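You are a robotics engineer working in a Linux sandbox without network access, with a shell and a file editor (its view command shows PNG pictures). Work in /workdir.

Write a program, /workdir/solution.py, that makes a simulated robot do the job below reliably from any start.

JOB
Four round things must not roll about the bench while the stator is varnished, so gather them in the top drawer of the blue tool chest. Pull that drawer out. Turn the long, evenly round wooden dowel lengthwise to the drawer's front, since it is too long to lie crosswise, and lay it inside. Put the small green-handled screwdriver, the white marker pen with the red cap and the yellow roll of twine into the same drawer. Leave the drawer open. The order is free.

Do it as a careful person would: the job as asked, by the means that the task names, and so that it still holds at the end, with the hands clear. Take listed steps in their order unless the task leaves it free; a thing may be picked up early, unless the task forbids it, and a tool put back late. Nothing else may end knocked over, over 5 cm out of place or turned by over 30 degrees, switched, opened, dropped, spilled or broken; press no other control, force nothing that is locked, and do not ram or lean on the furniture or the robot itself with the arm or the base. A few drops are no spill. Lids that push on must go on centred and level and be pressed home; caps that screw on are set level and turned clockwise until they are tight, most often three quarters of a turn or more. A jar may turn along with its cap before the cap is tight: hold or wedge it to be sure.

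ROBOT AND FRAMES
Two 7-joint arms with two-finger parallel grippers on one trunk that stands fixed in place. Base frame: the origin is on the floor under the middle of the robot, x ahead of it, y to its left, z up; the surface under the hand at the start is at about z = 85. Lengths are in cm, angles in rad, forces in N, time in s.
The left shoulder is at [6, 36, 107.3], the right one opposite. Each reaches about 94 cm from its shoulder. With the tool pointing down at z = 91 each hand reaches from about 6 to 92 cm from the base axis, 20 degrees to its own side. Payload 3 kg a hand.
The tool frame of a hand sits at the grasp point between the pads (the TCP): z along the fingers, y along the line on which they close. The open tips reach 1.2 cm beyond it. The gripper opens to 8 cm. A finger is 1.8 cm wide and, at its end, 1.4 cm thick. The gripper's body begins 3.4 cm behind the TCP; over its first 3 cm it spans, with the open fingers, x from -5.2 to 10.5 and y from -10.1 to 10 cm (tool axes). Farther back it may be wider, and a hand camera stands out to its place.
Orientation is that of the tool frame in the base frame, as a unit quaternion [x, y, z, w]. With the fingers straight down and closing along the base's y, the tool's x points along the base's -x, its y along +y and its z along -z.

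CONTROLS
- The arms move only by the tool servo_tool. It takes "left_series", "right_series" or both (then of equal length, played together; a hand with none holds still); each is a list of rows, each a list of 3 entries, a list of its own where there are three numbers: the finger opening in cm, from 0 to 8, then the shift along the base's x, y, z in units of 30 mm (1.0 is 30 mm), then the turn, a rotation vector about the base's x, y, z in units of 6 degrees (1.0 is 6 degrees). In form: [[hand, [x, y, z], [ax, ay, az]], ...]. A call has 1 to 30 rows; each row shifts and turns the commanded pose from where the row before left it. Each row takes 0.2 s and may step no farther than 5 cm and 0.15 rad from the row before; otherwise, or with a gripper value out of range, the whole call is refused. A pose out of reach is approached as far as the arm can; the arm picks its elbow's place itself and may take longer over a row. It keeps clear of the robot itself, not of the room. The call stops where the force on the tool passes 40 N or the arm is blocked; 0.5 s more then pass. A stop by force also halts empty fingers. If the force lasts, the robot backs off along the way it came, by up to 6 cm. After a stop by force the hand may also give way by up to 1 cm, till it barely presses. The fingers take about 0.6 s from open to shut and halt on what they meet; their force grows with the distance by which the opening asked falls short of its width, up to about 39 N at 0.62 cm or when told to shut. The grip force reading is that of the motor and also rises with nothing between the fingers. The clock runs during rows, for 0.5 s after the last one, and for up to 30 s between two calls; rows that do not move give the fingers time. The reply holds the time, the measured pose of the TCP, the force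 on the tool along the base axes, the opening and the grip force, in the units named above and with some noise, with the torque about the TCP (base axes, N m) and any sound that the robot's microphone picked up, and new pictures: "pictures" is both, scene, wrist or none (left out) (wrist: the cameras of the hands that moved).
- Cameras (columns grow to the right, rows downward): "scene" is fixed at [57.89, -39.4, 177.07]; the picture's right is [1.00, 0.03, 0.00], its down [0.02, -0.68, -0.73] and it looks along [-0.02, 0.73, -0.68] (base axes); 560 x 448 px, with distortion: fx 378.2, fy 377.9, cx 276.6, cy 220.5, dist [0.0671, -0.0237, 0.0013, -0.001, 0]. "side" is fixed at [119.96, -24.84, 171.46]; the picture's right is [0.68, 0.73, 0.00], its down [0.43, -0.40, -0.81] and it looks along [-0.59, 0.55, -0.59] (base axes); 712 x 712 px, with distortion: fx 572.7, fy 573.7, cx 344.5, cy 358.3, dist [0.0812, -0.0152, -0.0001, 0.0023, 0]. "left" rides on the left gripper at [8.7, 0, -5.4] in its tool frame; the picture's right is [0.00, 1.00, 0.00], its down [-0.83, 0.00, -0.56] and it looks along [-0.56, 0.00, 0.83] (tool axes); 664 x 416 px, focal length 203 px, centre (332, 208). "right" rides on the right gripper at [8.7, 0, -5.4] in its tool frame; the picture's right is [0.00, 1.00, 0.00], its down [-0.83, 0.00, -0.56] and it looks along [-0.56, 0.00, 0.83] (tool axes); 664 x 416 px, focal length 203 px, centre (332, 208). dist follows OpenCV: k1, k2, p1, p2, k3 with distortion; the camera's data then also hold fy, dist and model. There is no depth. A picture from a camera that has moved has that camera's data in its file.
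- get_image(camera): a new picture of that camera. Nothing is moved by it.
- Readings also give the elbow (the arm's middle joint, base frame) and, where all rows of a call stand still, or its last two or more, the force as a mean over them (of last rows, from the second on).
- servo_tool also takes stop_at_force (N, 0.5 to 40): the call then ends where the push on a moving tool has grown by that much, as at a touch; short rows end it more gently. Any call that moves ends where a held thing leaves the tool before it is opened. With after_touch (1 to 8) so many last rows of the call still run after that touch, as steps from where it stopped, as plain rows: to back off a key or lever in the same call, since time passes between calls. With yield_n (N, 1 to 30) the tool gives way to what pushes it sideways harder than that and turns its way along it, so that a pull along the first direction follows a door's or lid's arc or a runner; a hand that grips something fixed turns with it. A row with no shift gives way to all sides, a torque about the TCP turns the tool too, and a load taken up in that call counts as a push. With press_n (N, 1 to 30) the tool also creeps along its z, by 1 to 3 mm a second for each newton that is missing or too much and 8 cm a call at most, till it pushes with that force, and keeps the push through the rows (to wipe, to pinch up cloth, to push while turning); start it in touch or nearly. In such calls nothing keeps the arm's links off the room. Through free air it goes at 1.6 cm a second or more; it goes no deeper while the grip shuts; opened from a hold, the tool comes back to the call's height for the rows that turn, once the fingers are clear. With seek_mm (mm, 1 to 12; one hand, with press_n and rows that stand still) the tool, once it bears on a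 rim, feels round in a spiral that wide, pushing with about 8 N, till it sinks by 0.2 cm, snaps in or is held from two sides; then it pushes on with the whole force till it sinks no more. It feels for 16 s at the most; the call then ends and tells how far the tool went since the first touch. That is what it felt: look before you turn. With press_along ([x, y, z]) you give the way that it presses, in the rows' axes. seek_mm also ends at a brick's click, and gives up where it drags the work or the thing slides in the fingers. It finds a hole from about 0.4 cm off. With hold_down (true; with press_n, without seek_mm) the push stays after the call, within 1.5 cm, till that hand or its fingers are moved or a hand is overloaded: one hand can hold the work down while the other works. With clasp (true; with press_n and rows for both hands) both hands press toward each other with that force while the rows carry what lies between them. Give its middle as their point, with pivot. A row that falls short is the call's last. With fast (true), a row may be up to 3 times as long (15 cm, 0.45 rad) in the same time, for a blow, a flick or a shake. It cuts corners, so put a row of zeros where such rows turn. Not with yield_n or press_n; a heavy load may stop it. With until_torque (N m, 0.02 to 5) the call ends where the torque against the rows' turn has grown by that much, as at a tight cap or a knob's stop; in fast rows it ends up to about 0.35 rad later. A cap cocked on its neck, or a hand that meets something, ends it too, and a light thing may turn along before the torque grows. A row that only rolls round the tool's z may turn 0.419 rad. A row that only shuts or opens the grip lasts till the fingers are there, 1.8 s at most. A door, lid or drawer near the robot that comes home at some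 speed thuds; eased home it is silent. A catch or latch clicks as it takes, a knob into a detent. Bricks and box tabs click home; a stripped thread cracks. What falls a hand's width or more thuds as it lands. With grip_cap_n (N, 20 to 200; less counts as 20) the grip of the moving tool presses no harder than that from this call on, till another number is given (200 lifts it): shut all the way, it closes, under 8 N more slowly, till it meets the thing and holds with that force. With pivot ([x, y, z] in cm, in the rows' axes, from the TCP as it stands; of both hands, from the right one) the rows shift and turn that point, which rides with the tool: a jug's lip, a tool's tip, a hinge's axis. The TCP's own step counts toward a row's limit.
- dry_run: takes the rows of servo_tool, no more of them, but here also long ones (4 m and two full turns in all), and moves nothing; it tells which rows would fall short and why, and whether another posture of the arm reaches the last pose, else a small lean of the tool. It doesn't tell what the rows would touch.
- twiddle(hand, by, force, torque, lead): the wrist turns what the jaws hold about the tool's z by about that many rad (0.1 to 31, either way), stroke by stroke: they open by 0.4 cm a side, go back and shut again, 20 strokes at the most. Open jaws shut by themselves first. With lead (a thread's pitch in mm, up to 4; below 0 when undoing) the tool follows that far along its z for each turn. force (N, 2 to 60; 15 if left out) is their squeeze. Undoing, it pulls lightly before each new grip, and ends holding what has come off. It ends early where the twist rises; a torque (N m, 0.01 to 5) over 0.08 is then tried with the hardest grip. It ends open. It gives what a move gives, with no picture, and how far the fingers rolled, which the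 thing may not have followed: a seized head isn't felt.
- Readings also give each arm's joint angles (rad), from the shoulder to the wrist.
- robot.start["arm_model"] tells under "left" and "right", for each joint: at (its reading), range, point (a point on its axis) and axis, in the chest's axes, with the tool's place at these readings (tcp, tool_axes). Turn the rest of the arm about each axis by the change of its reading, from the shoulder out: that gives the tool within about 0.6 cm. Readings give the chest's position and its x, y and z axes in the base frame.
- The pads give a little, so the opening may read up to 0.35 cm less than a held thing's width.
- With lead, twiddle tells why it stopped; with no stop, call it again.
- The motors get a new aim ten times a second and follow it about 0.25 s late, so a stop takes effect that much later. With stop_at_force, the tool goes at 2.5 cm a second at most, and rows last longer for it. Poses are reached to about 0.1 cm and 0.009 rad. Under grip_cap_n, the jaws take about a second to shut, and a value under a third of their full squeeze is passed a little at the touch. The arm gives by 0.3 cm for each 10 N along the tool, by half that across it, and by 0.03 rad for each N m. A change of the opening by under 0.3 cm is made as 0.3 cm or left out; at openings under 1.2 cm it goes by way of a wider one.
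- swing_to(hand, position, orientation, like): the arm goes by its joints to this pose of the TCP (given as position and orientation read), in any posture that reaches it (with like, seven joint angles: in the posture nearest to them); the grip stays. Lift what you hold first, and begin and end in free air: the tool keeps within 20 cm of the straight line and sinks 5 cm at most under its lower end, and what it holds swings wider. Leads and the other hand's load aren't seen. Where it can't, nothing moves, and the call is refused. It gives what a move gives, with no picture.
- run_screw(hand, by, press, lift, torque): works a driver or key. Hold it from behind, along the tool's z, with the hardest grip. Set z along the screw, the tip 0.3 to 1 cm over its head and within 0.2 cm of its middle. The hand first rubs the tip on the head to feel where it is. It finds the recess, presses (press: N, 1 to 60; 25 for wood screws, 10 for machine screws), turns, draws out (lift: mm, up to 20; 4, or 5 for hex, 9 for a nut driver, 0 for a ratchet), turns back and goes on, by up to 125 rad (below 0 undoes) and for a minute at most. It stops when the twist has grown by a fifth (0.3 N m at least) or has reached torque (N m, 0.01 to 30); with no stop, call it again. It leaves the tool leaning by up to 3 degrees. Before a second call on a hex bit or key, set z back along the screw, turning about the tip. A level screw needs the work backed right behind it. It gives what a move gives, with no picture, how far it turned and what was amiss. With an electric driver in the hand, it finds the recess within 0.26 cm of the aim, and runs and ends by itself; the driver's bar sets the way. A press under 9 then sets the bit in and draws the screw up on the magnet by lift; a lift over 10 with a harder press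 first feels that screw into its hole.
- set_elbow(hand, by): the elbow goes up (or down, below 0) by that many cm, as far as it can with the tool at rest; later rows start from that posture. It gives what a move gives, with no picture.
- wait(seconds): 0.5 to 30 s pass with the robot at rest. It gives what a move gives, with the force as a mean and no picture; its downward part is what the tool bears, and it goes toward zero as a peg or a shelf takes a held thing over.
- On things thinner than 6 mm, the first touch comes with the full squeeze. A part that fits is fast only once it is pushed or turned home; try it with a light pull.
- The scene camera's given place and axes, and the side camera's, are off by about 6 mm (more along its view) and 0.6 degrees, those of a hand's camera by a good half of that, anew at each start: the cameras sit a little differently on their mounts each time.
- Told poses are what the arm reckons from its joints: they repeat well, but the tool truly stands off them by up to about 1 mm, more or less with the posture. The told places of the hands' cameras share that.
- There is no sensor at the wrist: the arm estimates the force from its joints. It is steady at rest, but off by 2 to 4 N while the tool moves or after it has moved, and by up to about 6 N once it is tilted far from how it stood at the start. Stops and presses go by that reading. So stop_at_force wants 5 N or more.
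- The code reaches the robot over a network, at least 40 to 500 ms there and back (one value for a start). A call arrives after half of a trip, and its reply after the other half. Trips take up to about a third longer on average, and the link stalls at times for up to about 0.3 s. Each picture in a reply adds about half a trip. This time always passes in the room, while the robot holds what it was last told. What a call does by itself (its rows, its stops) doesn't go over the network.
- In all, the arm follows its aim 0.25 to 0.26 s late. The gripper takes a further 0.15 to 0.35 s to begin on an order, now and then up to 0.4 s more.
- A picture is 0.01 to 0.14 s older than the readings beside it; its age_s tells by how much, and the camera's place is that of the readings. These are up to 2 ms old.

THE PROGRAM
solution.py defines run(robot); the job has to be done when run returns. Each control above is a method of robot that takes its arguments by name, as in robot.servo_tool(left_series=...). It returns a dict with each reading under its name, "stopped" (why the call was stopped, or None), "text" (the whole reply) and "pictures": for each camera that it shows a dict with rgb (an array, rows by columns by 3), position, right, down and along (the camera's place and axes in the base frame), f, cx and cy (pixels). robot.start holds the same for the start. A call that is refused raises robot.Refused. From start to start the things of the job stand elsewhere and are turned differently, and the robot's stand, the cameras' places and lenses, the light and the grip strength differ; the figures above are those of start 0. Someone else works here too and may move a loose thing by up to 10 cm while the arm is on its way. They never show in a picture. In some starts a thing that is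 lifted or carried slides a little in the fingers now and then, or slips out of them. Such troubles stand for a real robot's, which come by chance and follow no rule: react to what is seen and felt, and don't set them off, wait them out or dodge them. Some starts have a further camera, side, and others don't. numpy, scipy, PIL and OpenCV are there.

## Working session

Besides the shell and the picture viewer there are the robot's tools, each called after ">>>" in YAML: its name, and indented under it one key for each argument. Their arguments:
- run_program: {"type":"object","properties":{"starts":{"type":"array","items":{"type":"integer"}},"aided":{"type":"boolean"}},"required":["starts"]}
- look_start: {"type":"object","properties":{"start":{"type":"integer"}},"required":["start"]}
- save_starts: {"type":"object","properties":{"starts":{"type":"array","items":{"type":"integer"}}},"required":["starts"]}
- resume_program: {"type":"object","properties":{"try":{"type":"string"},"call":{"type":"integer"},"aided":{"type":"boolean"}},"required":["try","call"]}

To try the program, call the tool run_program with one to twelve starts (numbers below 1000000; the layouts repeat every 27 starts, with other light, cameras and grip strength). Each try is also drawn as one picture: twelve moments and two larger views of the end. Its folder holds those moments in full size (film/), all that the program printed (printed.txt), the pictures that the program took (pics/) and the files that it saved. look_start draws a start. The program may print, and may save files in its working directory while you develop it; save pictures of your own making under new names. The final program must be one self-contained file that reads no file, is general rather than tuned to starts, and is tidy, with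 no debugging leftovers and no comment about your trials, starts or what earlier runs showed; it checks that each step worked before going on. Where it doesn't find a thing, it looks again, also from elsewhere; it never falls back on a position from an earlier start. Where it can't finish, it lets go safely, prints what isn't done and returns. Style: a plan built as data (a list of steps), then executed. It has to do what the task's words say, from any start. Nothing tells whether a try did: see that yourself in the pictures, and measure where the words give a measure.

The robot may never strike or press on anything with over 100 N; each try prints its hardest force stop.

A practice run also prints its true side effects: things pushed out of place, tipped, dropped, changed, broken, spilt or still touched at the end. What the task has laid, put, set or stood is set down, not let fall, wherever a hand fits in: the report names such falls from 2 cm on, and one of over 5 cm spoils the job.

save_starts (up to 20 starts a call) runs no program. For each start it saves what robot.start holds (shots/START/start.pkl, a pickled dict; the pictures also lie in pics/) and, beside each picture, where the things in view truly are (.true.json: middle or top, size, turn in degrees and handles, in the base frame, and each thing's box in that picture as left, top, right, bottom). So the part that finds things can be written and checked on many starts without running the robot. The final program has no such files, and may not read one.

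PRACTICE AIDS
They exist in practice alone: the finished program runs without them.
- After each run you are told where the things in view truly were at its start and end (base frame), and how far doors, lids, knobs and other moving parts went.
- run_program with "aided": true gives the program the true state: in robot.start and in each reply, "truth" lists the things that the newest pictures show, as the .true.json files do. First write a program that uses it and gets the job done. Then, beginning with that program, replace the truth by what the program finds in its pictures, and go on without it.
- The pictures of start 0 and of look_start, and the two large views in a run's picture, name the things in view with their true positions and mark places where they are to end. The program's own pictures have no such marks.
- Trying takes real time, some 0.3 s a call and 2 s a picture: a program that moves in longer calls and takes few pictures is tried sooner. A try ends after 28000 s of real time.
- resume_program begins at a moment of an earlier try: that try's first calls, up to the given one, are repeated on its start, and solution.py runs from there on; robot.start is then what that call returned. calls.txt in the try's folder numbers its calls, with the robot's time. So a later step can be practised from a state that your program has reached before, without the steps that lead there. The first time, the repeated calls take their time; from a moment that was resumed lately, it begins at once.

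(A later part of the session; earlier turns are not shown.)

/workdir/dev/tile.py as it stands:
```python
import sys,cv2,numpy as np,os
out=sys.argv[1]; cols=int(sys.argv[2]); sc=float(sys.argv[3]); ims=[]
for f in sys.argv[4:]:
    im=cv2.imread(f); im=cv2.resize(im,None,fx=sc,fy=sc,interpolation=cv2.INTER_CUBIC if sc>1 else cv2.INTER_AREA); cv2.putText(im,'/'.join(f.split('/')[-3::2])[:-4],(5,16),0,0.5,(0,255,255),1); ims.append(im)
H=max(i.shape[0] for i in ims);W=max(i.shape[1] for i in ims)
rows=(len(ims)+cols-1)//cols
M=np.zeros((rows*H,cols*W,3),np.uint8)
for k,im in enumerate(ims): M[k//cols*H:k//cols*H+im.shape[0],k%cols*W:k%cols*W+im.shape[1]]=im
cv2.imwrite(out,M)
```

View /workdir/view/a.png

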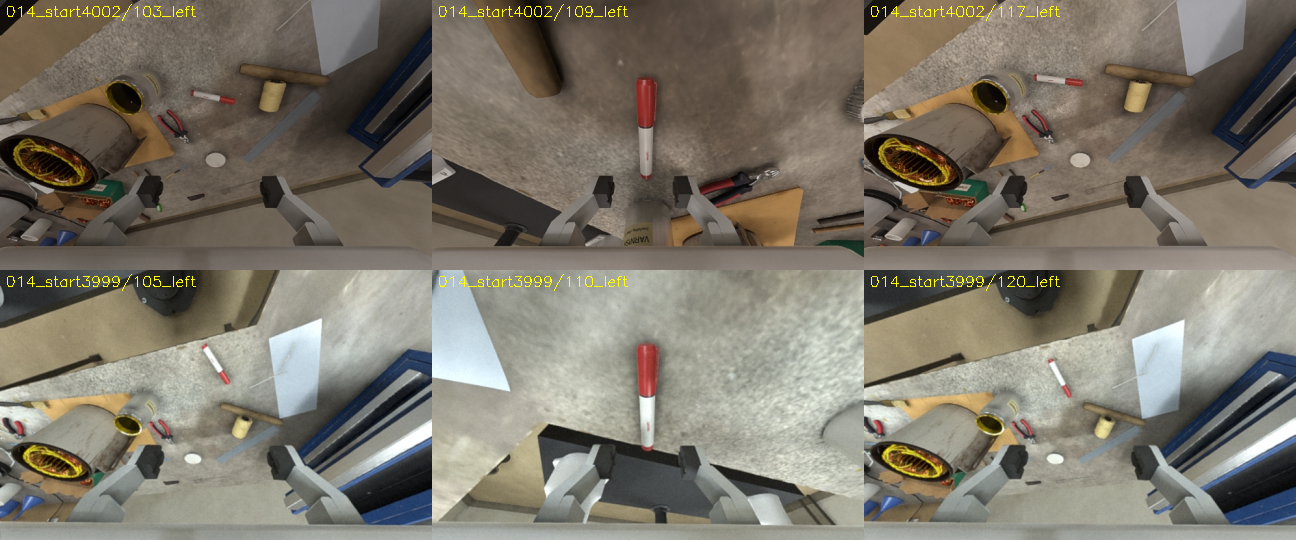

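>>> run_program:
  starts: [4008,4009,4010,4011,4012,4013,4014,4015,4016,4017,4018,4019]

```text
start 4008: the program ran to its end; ended at 431 s after 157 calls; force stops 0; side effects: none; picture: runs/015_start4008/film.png
truly, at the start (base frame, cm): top tool chest drawer middle [69.9, 68.2, 108.0], slid to 0.0 (shut 0.0, open 17.5); wooden dowel middle [58.3, 31.5, 86.3], turned 58.0 degrees; small screwdriver middle [53.6, 6.2, 86.1], turned -180.0 degrees; marker pen middle [36.6, 26.7, 85.9], turned 139.0 degrees; lacing twine roll middle [61.9, 26.9, 87.7], turned -116.0 degrees
truly, at the end (base frame, cm): top tool chest drawer middle [60.8, 53.3, 108.0], slid to 17.5 (shut 0.0, open 17.5); wooden dowel middle [67.1, 50.0, 108.3], turned 149.0 degrees; top tool chest drawer inside top [63.7, 58.1, 107.0], turned -31.0 degrees; small screwdriver middle [50.0, 66.6, 108.0], turned 60.0 degrees; marker pen middle [52.9, 61.8, 107.9], turned -121.0 degrees; lacing twine roll middle [60.3, 60.9, 109.7], turned -31.0 degrees
truly, parts that move: top tool chest drawer slides from 0 (shut) to 175 (open) mm: 0 at the start, 0 to 175 on the way, 175 at the end; second tool chest drawer slides from 0 (shut) to 175 (open) mm: 0 at the start, 0 to 0 on the way, 0 at the end; third tool chest drawer slides from 0 (shut) to 175 (open) mm: 0 at the start, 0 to 0 on the way, 0 at the end; diagonal pliers handle turns from 0 (shut) to 32 (open) degrees: 0 at the start, 0 to 0 on the way, 0 at the end; varnish brush bristles turns from -40 (shut) to 40 (open) degrees: 0.1 at the start, 0.1 to 0.1 on the way, 0.1 at the end; bottom tool chest drawer slides from 0 (shut) to 175 (open) mm: 0 at the start, 0 to 0 on the way, 0 at the end; black steel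 box lid turns from 0 (shut) to 110 (open) degrees: -0 at the start, -0 to -0 on the way, -0 at the end

start 4009: the program ran to its end; ended at 414 s after 168 calls; force stops 0; side effects: none; picture: runs/015_start4009/film.png
truly, at the start (base frame, cm): top tool chest drawer middle [69.8, 73.2, 108.0], slid to 0.0 (shut 0.0, open 17.5); wooden dowel middle [58.2, 36.5, 86.3], turned 58.0 degrees; small screwdriver middle [39.7, 17.8, 86.1], turned -45.0 degrees; marker pen middle [34.0, 34.0, 85.9], turned -102.0 degrees; lacing twine roll middle [61.9, 31.9, 87.7], turned -116.0 degrees
truly, at the end (base frame, cm): top tool chest drawer middle [60.8, 58.3, 108.0], slid to 17.5 (shut 0.0, open 17.5); wooden dowel middle [66.7, 55.3, 108.3], turned -31.0 degrees; top tool chest drawer inside top [63.7, 63.1, 107.0], turned -31.0 degrees; small screwdriver middle [49.0, 71.8, 108.0], turned 59.0 degrees; marker pen middle [51.6, 67.6, 107.9], turned -122.0 degrees; lacing twine roll middle [59.0, 66.7, 109.7], turned -31.0 degrees
truly, parts that move: top tool chest drawer slides from 0 (shut) to 175 (open) mm: 0 at the start, 0 to 175 on the way, 175 at the end; second tool chest drawer slides from 0 (shut) to 175 (open) mm: 0 at the start, 0 to 0 on the way, 0 at the end; diagonal pliers handle turns from 0 (shut) to 32 (open) degrees: 0 at the start, 0 to 0 on the way, 0 at the end; varnish brush bristles turns from -40 (shut) to 40 (open) degrees: 0.1 at the start, 0.1 to 0.1 on the way, 0.1 at the end; third tool chest drawer slides from 0 (shut) to 175 (open) mm: 0 at the start, 0 to 0 on the way, 0 at the end; bottom tool chest drawer slides from 0 (shut) to 175 (open) mm: 0 at the start, 0 to 0 on the way, 0 at the end; black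 steel box lid turns from 0 (shut) to 110 (open) degrees: -0 at the start, -0 to -0 on the way, -0 at the end

start 4010: the program ran to its end; ended at 434 s after 171 calls; force stops 0; side effects: none; picture: runs/015_start4010/film.png
truly, at the start (base frame, cm): top tool chest drawer middle [79.9, 63.2, 108.0], slid to 0.0 (shut 0.0, open 17.5); wooden dowel middle [68.3, 26.5, 86.3], turned 58.0 degrees; small screwdriver middle [52.7, 1.2, 86.1], turned -175.0 degrees; marker pen middle [49.1, 16.3, 85.9], turned 173.0 degrees; lacing twine roll middle [71.9, 21.9, 87.7], turned -116.0 degrees
truly, at the end (base frame, cm): top tool chest drawer middle [70.8, 48.2, 108.0], slid to 17.5 (shut 0.0, open 17.5); wooden dowel middle [75.2, 46.2, 108.3], turned 149.0 degrees; top tool chest drawer inside top [73.7, 53.1, 107.0], turned -31.0 degrees; small screwdriver middle [60.1, 61.6, 108.0], turned 59.0 degrees; marker pen middle [63.1, 57.1, 107.9], turned 59.0 degrees; lacing twine roll middle [70.1, 56.1, 109.7], turned -31.0 degrees
truly, parts that move: top tool chest drawer slides from 0 (shut) to 175 (open) mm: 0 at the start, 0 to 175 on the way, 175 at the end; diagonal pliers handle turns from 0 (shut) to 32 (open) degrees: 0 at the start, 0 to 0 on the way, 0 at the end; second tool chest drawer slides from 0 (shut) to 175 (open) mm: 0 at the start, 0 to 0 on the way, 0 at the end; third tool chest drawer slides from 0 (shut) to 175 (open) mm: 0 at the start, 0 to 0 on the way, 0 at the end; bottom tool chest drawer slides from 0 (shut) to 175 (open) mm: 0 at the start, 0 to 0 on the way, 0 at the end; black steel box lid turns from 0 (shut) to 110 (open) degrees: -0 at the start, -0 to -0 on the way, -0 at the end

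start 4011: the program ran to its end; ended at 472 s after 179 calls; force stops 0; side effects: none; picture: runs/015_start4011/film.png
truly, at the start (base frame, cm): top tool chest drawer middle [74.9, 68.2, 108.0], slid to 0.0 (shut 0.0, open 17.5); wooden dowel middle [63.3, 31.5, 86.3], turned 58.0 degrees; small screwdriver middle [51.7, 10.0, 86.1], turned 60.0 degrees; marker pen middle [42.2, 28.1, 85.9], turned 36.0 degrees; lacing twine roll middle [66.9, 26.9, 87.7], turned -116.0 degrees
truly, at the end (base frame, cm): top tool chest drawer middle [65.8, 53.3, 108.0], slid to 17.5 (shut 0.0, open 17.5); wooden dowel middle [71.1, 50.6, 108.3], turned -31.0 degrees; top tool chest drawer inside top [68.7, 58.1, 107.0], turned -31.0 degrees; small screwdriver middle [54.4, 66.7, 108.0], turned 59.0 degrees; marker pen middle [57.2, 62.6, 107.9], turned -121.0 degrees; lacing twine roll middle [64.5, 61.4, 109.7], turned -31.0 degrees
truly, parts that move: top tool chest drawer slides from 0 (shut) to 175 (open) mm: 0 at the start, 0 to 175 on the way, 175 at the end; second tool chest drawer slides from 0 (shut) to 175 (open) mm: 0 at the start, 0 to 0 on the way, 0 at the end; diagonal pliers handle turns from 0 (shut) to 32 (open) degrees: 0 at the start, 0 to 0 on the way, 0 at the end; third tool chest drawer slides from 0 (shut) to 175 (open) mm: 0 at the start, 0 to 0 on the way, 0 at the end; bottom tool chest drawer slides from 0 (shut) to 175 (open) mm: 0 at the start, 0 to 0 on the way, 0 at the end; black steel box lid turns from 0 (shut) to 110 (open) degrees: -0 at the start, -0 to -0 on the way, -0 at the end

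start 4012: the program ran to its end; ended at 382 s after 158 calls; force stops 0; side effects: none; picture: runs/015_start4012/film.png
truly, at the start (base frame, cm): top tool chest drawer middle [69.8, 68.2, 108.0], slid to 0.0 (shut 0.0, open 17.5); wooden dowel middle [58.2, 31.5, 86.3], turned 58.0 degrees; small screwdriver middle [45.3, 7.1, 86.1], turned -30.0 degrees; marker pen middle [33.7, 26.3, 85.9], turned 63.0 degrees; lacing twine roll middle [61.9, 26.9, 87.7], turned -116.0 degrees
truly, at the end (base frame, cm): top tool chest drawer middle [60.8, 53.3, 108.0], slid to 17.48 (shut 0.0, open 17.5); wooden dowel middle [66.2, 50.6, 108.3], turned -31.0 degrees; top tool chest drawer inside top [63.7, 58.2, 107.0], turned -31.0 degrees; small screwdriver middle [49.8, 66.8, 108.0], turned 58.0 degrees; marker pen middle [52.6, 63.1, 107.9], turned -121.0 degrees; lacing twine roll middle [59.7, 61.6, 109.7], turned -31.0 degrees
truly, parts that move: top tool chest drawer slides from 0 (shut) to 175 (open) mm: 0 at the start, 0 to 174.8 on the way, 174.8 at the end; second tool chest drawer slides from 0 (shut) to 175 (open) mm: 0 at the start, 0 to 0 on the way, 0 at the end; third tool chest drawer slides from 0 (shut) to 175 (open) mm: 0 at the start, 0 to 0 on the way, 0 at the end; diagonal pliers handle turns from 0 (shut) to 32 (open) degrees: 0 at the start, 0 to 0 on the way, 0 at the end; varnish brush bristles turns from -40 (shut) to 40 (open) degrees: 0.1 at the start, 0.1 to 0.1 on the way, 0.1 at the end; bottom tool chest drawer slides from 0 (shut) to 175 (open) mm: 0 at the start, 0 to 0 on the way, 0 at the end; black steel box lid turns from 0 (shut) to 110 (open) degrees: -0 at the start, -0 to -0 on the way, -0 at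 the end

start 4013: the program ran to its end; ended at 407 s after 169 calls; force stops 0; side effects: none; picture: runs/015_start4013/film.png
truly, at the start (base frame, cm): top tool chest drawer middle [74.8, 68.2, 108.0], slid to 0.0 (shut 0.0, open 17.5); wooden dowel middle [63.2, 31.5, 86.3], turned 58.0 degrees; small screwdriver middle [55.3, 7.8, 86.1], turned 22.0 degrees; marker pen middle [48.1, 23.8, 85.9], turned -120.0 degrees; lacing twine roll middle [66.9, 26.9, 87.7], turned -116.0 degrees
truly, at the end (base frame, cm): top tool chest drawer middle [65.8, 53.3, 108.0], slid to 17.5 (shut 0.0, open 17.5); wooden dowel middle [71.3, 50.1, 108.3], turned -31.0 degrees; top tool chest drawer inside top [68.7, 58.1, 107.0], turned -31.0 degrees; small screwdriver middle [59.1, 63.3, 108.0], turned 69.0 degrees; marker pen middle [54.4, 63.9, 107.9], turned 59.0 degrees; lacing twine roll middle [64.7, 61.1, 109.7], turned -31.0 degrees
truly, parts that move: top tool chest drawer slides from 0 (shut) to 175 (open) mm: 0 at the start, 0 to 175 on the way, 175 at the end; second tool chest drawer slides from 0 (shut) to 175 (open) mm: 0 at the start, 0 to 0 on the way, 0 at the end; varnish brush bristles turns from -40 (shut) to 40 (open) degrees: 0.1 at the start, 0.1 to 0.1 on the way, 0.1 at the end; diagonal pliers handle turns from 0 (shut) to 32 (open) degrees: 0 at the start, 0 to 0 on the way, 0 at the end; third tool chest drawer slides from 0 (shut) to 175 (open) mm: 0 at the start, 0 to 0 on the way, 0 at the end; bottom tool chest drawer slides from 0 (shut) to 175 (open) mm: 0 at the start, 0 to 0 on the way, 0 at the end; black steel box lid turns from 0 (shut) to 110 (open) degrees: -0 at the start, -0 to -0 on the way,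 -0 at the end

start 4014: the program ran to its end; ended at 392 s after 158 calls; force stops 0; side effects: none; picture: runs/015_start4014/film.png
truly, at the start (base frame, cm): top tool chest drawer middle [69.9, 73.2, 108.0], slid to 0.0 (shut 0.0, open 17.5); wooden dowel middle [58.3, 36.5, 86.3], turned 58.0 degrees; small screwdriver middle [48.1, 13.8, 86.1], turned 176.0 degrees; marker pen middle [36.6, 32.5, 85.9], turned -170.0 degrees; lacing twine roll middle [61.9, 31.9, 87.7], turned -116.0 degrees
truly, at the end (base frame, cm): top tool chest drawer middle [60.8, 58.3, 108.0], slid to 17.5 (shut 0.0, open 17.5); wooden dowel middle [66.2, 55.5, 108.3], turned 149.0 degrees; top tool chest drawer inside top [63.7, 63.1, 107.0], turned -31.0 degrees; small screwdriver middle [50.0, 71.9, 108.0], turned 58.0 degrees; marker pen middle [53.1, 67.2, 107.9], turned 59.0 degrees; lacing twine roll middle [60.3, 66.1, 109.7], turned -32.0 degrees
truly, parts that move: top tool chest drawer slides from 0 (shut) to 175 (open) mm: 0 at the start, 0 to 175 on the way, 175 at the end; second tool chest drawer slides from 0 (shut) to 175 (open) mm: 0 at the start, 0 to 0 on the way, 0 at the end; diagonal pliers handle turns from 0 (shut) to 32 (open) degrees: 0 at the start, 0 to 0 on the way, 0 at the end; varnish brush bristles turns from -40 (shut) to 40 (open) degrees: 0.1 at the start, 0.1 to 0.1 on the way, 0.1 at the end; third tool chest drawer slides from 0 (shut) to 175 (open) mm: 0 at the start, 0 to 0 on the way, 0 at the end; bottom tool chest drawer slides from 0 (shut) to 175 (open) mm: 0 at the start, 0 to 0 on the way, 0 at the end; black steel box lid turns from 0 (shut) to 110 (open) degrees: -0 at the start, -0 to -0 on the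 way, -0 at the end

start 4015: the program ran to its end; ended at 377 s after 156 calls; force stops 0; side effects: none; picture: runs/015_start4015/film.png
truly, at the start (base frame, cm): top tool chest drawer middle [74.8, 68.2, 108.0], slid to 0.0 (shut 0.0, open 17.5); wooden dowel middle [63.2, 31.5, 86.3], turned 58.0 degrees; small screwdriver middle [63.3, 8.7, 86.1], turned 104.0 degrees; marker pen middle [37.8, 26.8, 85.9], turned -88.0 degrees; lacing twine roll middle [66.9, 26.9, 87.7], turned -116.0 degrees
truly, at the end (base frame, cm): top tool chest drawer middle [65.8, 53.3, 108.0], slid to 17.49 (shut 0.0, open 17.5); wooden dowel middle [71.2, 50.3, 108.3], turned 149.0 degrees; top tool chest drawer inside top [68.7, 58.1, 107.0], turned -31.0 degrees; small screwdriver middle [54.7, 66.5, 108.0], turned 58.0 degrees; marker pen middle [57.4, 61.9, 107.9], turned 59.0 degrees; lacing twine roll middle [64.6, 61.2, 109.7], turned -31.0 degrees
truly, parts that move: top tool chest drawer slides from 0 (shut) to 175 (open) mm: 0 at the start, 0 to 175 on the way, 174.9 at the end; second tool chest drawer slides from 0 (shut) to 175 (open) mm: 0 at the start, 0 to 0 on the way, 0 at the end; varnish brush bristles turns from -40 (shut) to 40 (open) degrees: 0.1 at the start, 0.1 to 0.1 on the way, 0.1 at the end; diagonal pliers handle turns from 0 (shut) to 32 (open) degrees: 0 at the start, 0 to 0 on the way, 0 at the end; third tool chest drawer slides from 0 (shut) to 175 (open) mm: 0 at the start, 0 to 0 on the way, 0 at the end; bottom tool chest drawer slides from 0 (shut) to 175 (open) mm: 0 at the start, 0 to 0 on the way, 0 at the end; black steel box lid turns from 0 (shut) to 110 (open) degrees: -0 at the start, -0 to -0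 on the way, -0 at the end

start 4016: the program ran to its end; ended at 365 s after 157 calls; force stops 0; side effects: none; picture: runs/015_start4016/film.png
truly, at the start (base frame, cm): top tool chest drawer middle [69.9, 68.2, 108.0], slid to 0.0 (shut 0.0, open 17.5); wooden dowel middle [58.3, 31.5, 86.3], turned 58.0 degrees; small screwdriver middle [37.5, 21.7, 86.1], turned -116.0 degrees; marker pen middle [54.3, 12.7, 85.9], turned -60.0 degrees; lacing twine roll middle [61.9, 26.9, 87.7], turned -116.0 degrees
truly, at the end (base frame, cm): top tool chest drawer middle [60.8, 53.3, 108.0], slid to 17.5 (shut 0.0, open 17.5); wooden dowel middle [66.1, 50.6, 108.3], turned -32.0 degrees; top tool chest drawer inside top [63.7, 58.1, 107.0], turned -31.0 degrees; small screwdriver middle [49.1, 67.2, 108.0], turned 58.0 degrees; marker pen middle [51.8, 62.9, 107.9], turned 59.0 degrees; lacing twine roll middle [59.0, 62.1, 109.7], turned -32.0 degrees
truly, parts that move: top tool chest drawer slides from 0 (shut) to 175 (open) mm: 0 at the start, 0 to 175 on the way, 175 at the end; second tool chest drawer slides from 0 (shut) to 175 (open) mm: 0 at the start, 0 to 0 on the way, 0 at the end; third tool chest drawer slides from 0 (shut) to 175 (open) mm: 0 at the start, 0 to 0 on the way, 0 at the end; diagonal pliers handle turns from 0 (shut) to 32 (open) degrees: 0 at the start, 0 to 0 on the way, 0 at the end; varnish brush bristles turns from -40 (shut) to 40 (open) degrees: 0.1 at the start, 0.1 to 0.1 on the way, 0.1 at the end; bottom tool chest drawer slides from 0 (shut) to 175 (open) mm: 0 at the start, 0 to 0 on the way, 0 at the end; black steel box lid turns from 0 (shut) to 110 (open) degrees: -0 at the start, -0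 to -0 on the way, -0 at the end

start 4017: the program ran to its end; ended at 470 s after 179 calls; force stops 0; side effects: none; picture: runs/015_start4017/film.png
truly, at the start (base frame, cm): top tool chest drawer middle [84.8, 58.2, 108.0], slid to 0.0 (shut 0.0, open 17.5); wooden dowel middle [73.2, 21.5, 86.3], turned 58.0 degrees; small screwdriver middle [58.7, -3.3, 86.1], turned 154.0 degrees; marker pen middle [56.7, 10.8, 85.9], turned 75.0 degrees; lacing twine roll middle [76.9, 16.9, 87.7], turned -116.0 degrees
truly, at the end (base frame, cm): top tool chest drawer middle [75.8, 43.3, 108.0], slid to 17.5 (shut 0.0, open 17.5); wooden dowel middle [79.6, 41.7, 108.3], turned 149.0 degrees; top tool chest drawer inside top [78.7, 48.1, 107.0], turned -31.0 degrees; small screwdriver middle [65.2, 56.7, 108.0], turned 59.0 degrees; marker pen middle [68.6, 52.1, 107.9], turned -121.0 degrees; lacing twine roll middle [75.1, 51.2, 109.7], turned -31.0 degrees
truly, parts that move: top tool chest drawer slides from 0 (shut) to 175 (open) mm: 0 at the start, 0 to 175 on the way, 175 at the end; second tool chest drawer slides from 0 (shut) to 175 (open) mm: 0 at the start, 0 to 0 on the way, 0 at the end; third tool chest drawer slides from 0 (shut) to 175 (open) mm: 0 at the start, 0 to 0 on the way, 0 at the end; bottom tool chest drawer slides from 0 (shut) to 175 (open) mm: 0 at the start, 0 to 0 on the way, 0 at the end; diagonal pliers handle turns from 0 (shut) to 32 (open) degrees: 0 at the start, 0 to 0 on the way, 0 at the end; black steel box lid turns from 0 (shut) to 110 (open) degrees: -0 at the start, -0 to -0 on the way, -0 at the end

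start 4018: the program ran to its end; ended at 398 s after 156 calls; force stops 0; side effects: none; picture: runs/015_start4018/film.png
truly, at the start (base frame, cm): top tool chest drawer middle [74.9, 68.2, 108.0], slid to 0.0 (shut 0.0, open 17.5); wooden dowel middle [63.3, 31.5, 86.3], turned 58.0 degrees; small screwdriver middle [44.3, 22.0, 86.1], turned 102.0 degrees; marker pen middle [62.5, 14.3, 85.9], turned -26.0 degrees; lacing twine roll middle [66.9, 26.9, 87.7], turned -116.0 degrees; varnish tin middle [49.9, -4.4, 91.5], turned -90.0 degrees
truly, at the end (base frame, cm): top tool chest drawer middle [65.8, 53.3, 108.0], slid to 17.5 (shut 0.0, open 17.5); wooden dowel middle [71.5, 50.2, 108.3], turned 149.0 degrees; top tool chest drawer inside top [68.7, 58.1, 107.0], turned -31.0 degrees; small screwdriver middle [54.1, 66.7, 108.0], turned 59.0 degrees; marker pen middle [57.1, 62.5, 107.9], turned 59.0 degrees; lacing twine roll middle [63.6, 62.0, 109.7], turned -31.0 degrees
truly, parts that move: top tool chest drawer slides from 0 (shut) to 175 (open) mm: 0 at the start, 0 to 175 on the way, 175 at the end; second tool chest drawer slides from 0 (shut) to 175 (open) mm: 0 at the start, 0 to 0 on the way, 0 at the end; diagonal pliers handle turns from 0 (shut) to 32 (open) degrees: 0 at the start, 0 to 0 on the way, 0 at the end; third tool chest drawer slides from 0 (shut) to 175 (open) mm: 0 at the start, 0 to 0 on the way, 0 at the end; bottom tool chest drawer slides from 0 (shut) to 175 (open) mm: 0 at the start, 0 to 0 on the way, 0 at the end; black steel box lid turns from 0 (shut) to 110 (open) degrees: -0 at the start, -0 to -0 on the way, -0 at the end

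start 4019: the program ran to its end; ended at 372 s after 157 calls; force stops 0; side effects: none; picture: runs/015_start4019/film.png
truly, at the start (base frame, cm): top tool chest drawer middle [69.9, 68.2, 108.0], slid to 0.0 (shut 0.0, open 17.5); wooden dowel middle [58.3, 31.5, 86.3], turned 58.0 degrees; small screwdriver middle [48.0, 13.3, 86.1], turned -18.0 degrees; marker pen middle [37.8, 26.6, 85.9], turned 29.0 degrees; lacing twine roll middle [61.9, 26.9, 87.7], turned -116.0 degrees
truly, at the end (base frame, cm): top tool chest drawer middle [60.8, 53.3, 108.0], slid to 17.5 (shut 0.0, open 17.5); wooden dowel middle [66.3, 50.5, 108.3], turned -31.0 degrees; top tool chest drawer inside top [63.7, 58.1, 107.0], turned -31.0 degrees; small screwdriver middle [49.9, 66.3, 108.0], turned 59.0 degrees; marker pen middle [52.9, 62.1, 107.9], turned -121.0 degrees; lacing twine roll middle [60.4, 61.0, 109.7], turned -32.0 degrees
truly, parts that move: top tool chest drawer slides from 0 (shut) to 175 (open) mm: 0 at the start, 0 to 175 on the way, 175 at the end; second tool chest drawer slides from 0 (shut) to 175 (open) mm: 0 at the start, 0 to 0 on the way, 0 at the end; third tool chest drawer slides from 0 (shut) to 175 (open) mm: 0 at the start, 0 to 0 on the way, 0 at the end; diagonal pliers handle turns from 0 (shut) to 32 (open) degrees: 0 at the start, 0 to 0 on the way, 0 at the end; varnish brush bristles turns from -40 (shut) to 40 (open) degrees: 0.1 at the start, 0.1 to 0.1 on the way, 0.1 at the end; bottom tool chest drawer slides from 0 (shut) to 175 (open) mm: 0 at the start, 0 to 0 on the way, 0 at the end; black steel box lid turns from 0 (shut) to 110 (open) degrees: -0 at the start, -0 to -0 on the way, -0 at the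 end
```

```bash
cd /workdir/runs; F=($(ls 015_start4013/pics/*_left.png)); echo ${#F[@]}; echo ${F[@]##*/}; python /workdir/dev/tile.py /workdir/view/a.png 3 0.65 ${F[@]:20:6} ${F[@]:28:1} ${F[@]: -2}
```

```text
39
000_left.png 004_left.png 006_left.png 008_left.png 010_left.png 013_left.png 015_left.png 017_left.png 019_left.png 022_left.png 024_left.png 026_left.png 029_left.png 031_left.png 036_left.png 038_left.png 040_left.png 070_left.png 072_left.png 075_left.png 081_left.png 091_left.png 096_left.png 114_left.png 116_left.png 118_left.png 124_left.png 141_left.png 143_left.png 145_left.png 150_left.png 167_left.png 169_left.png 171_left.png 177_left.png 194_left.png 196_left.png 198_left.png 200_left.png
```

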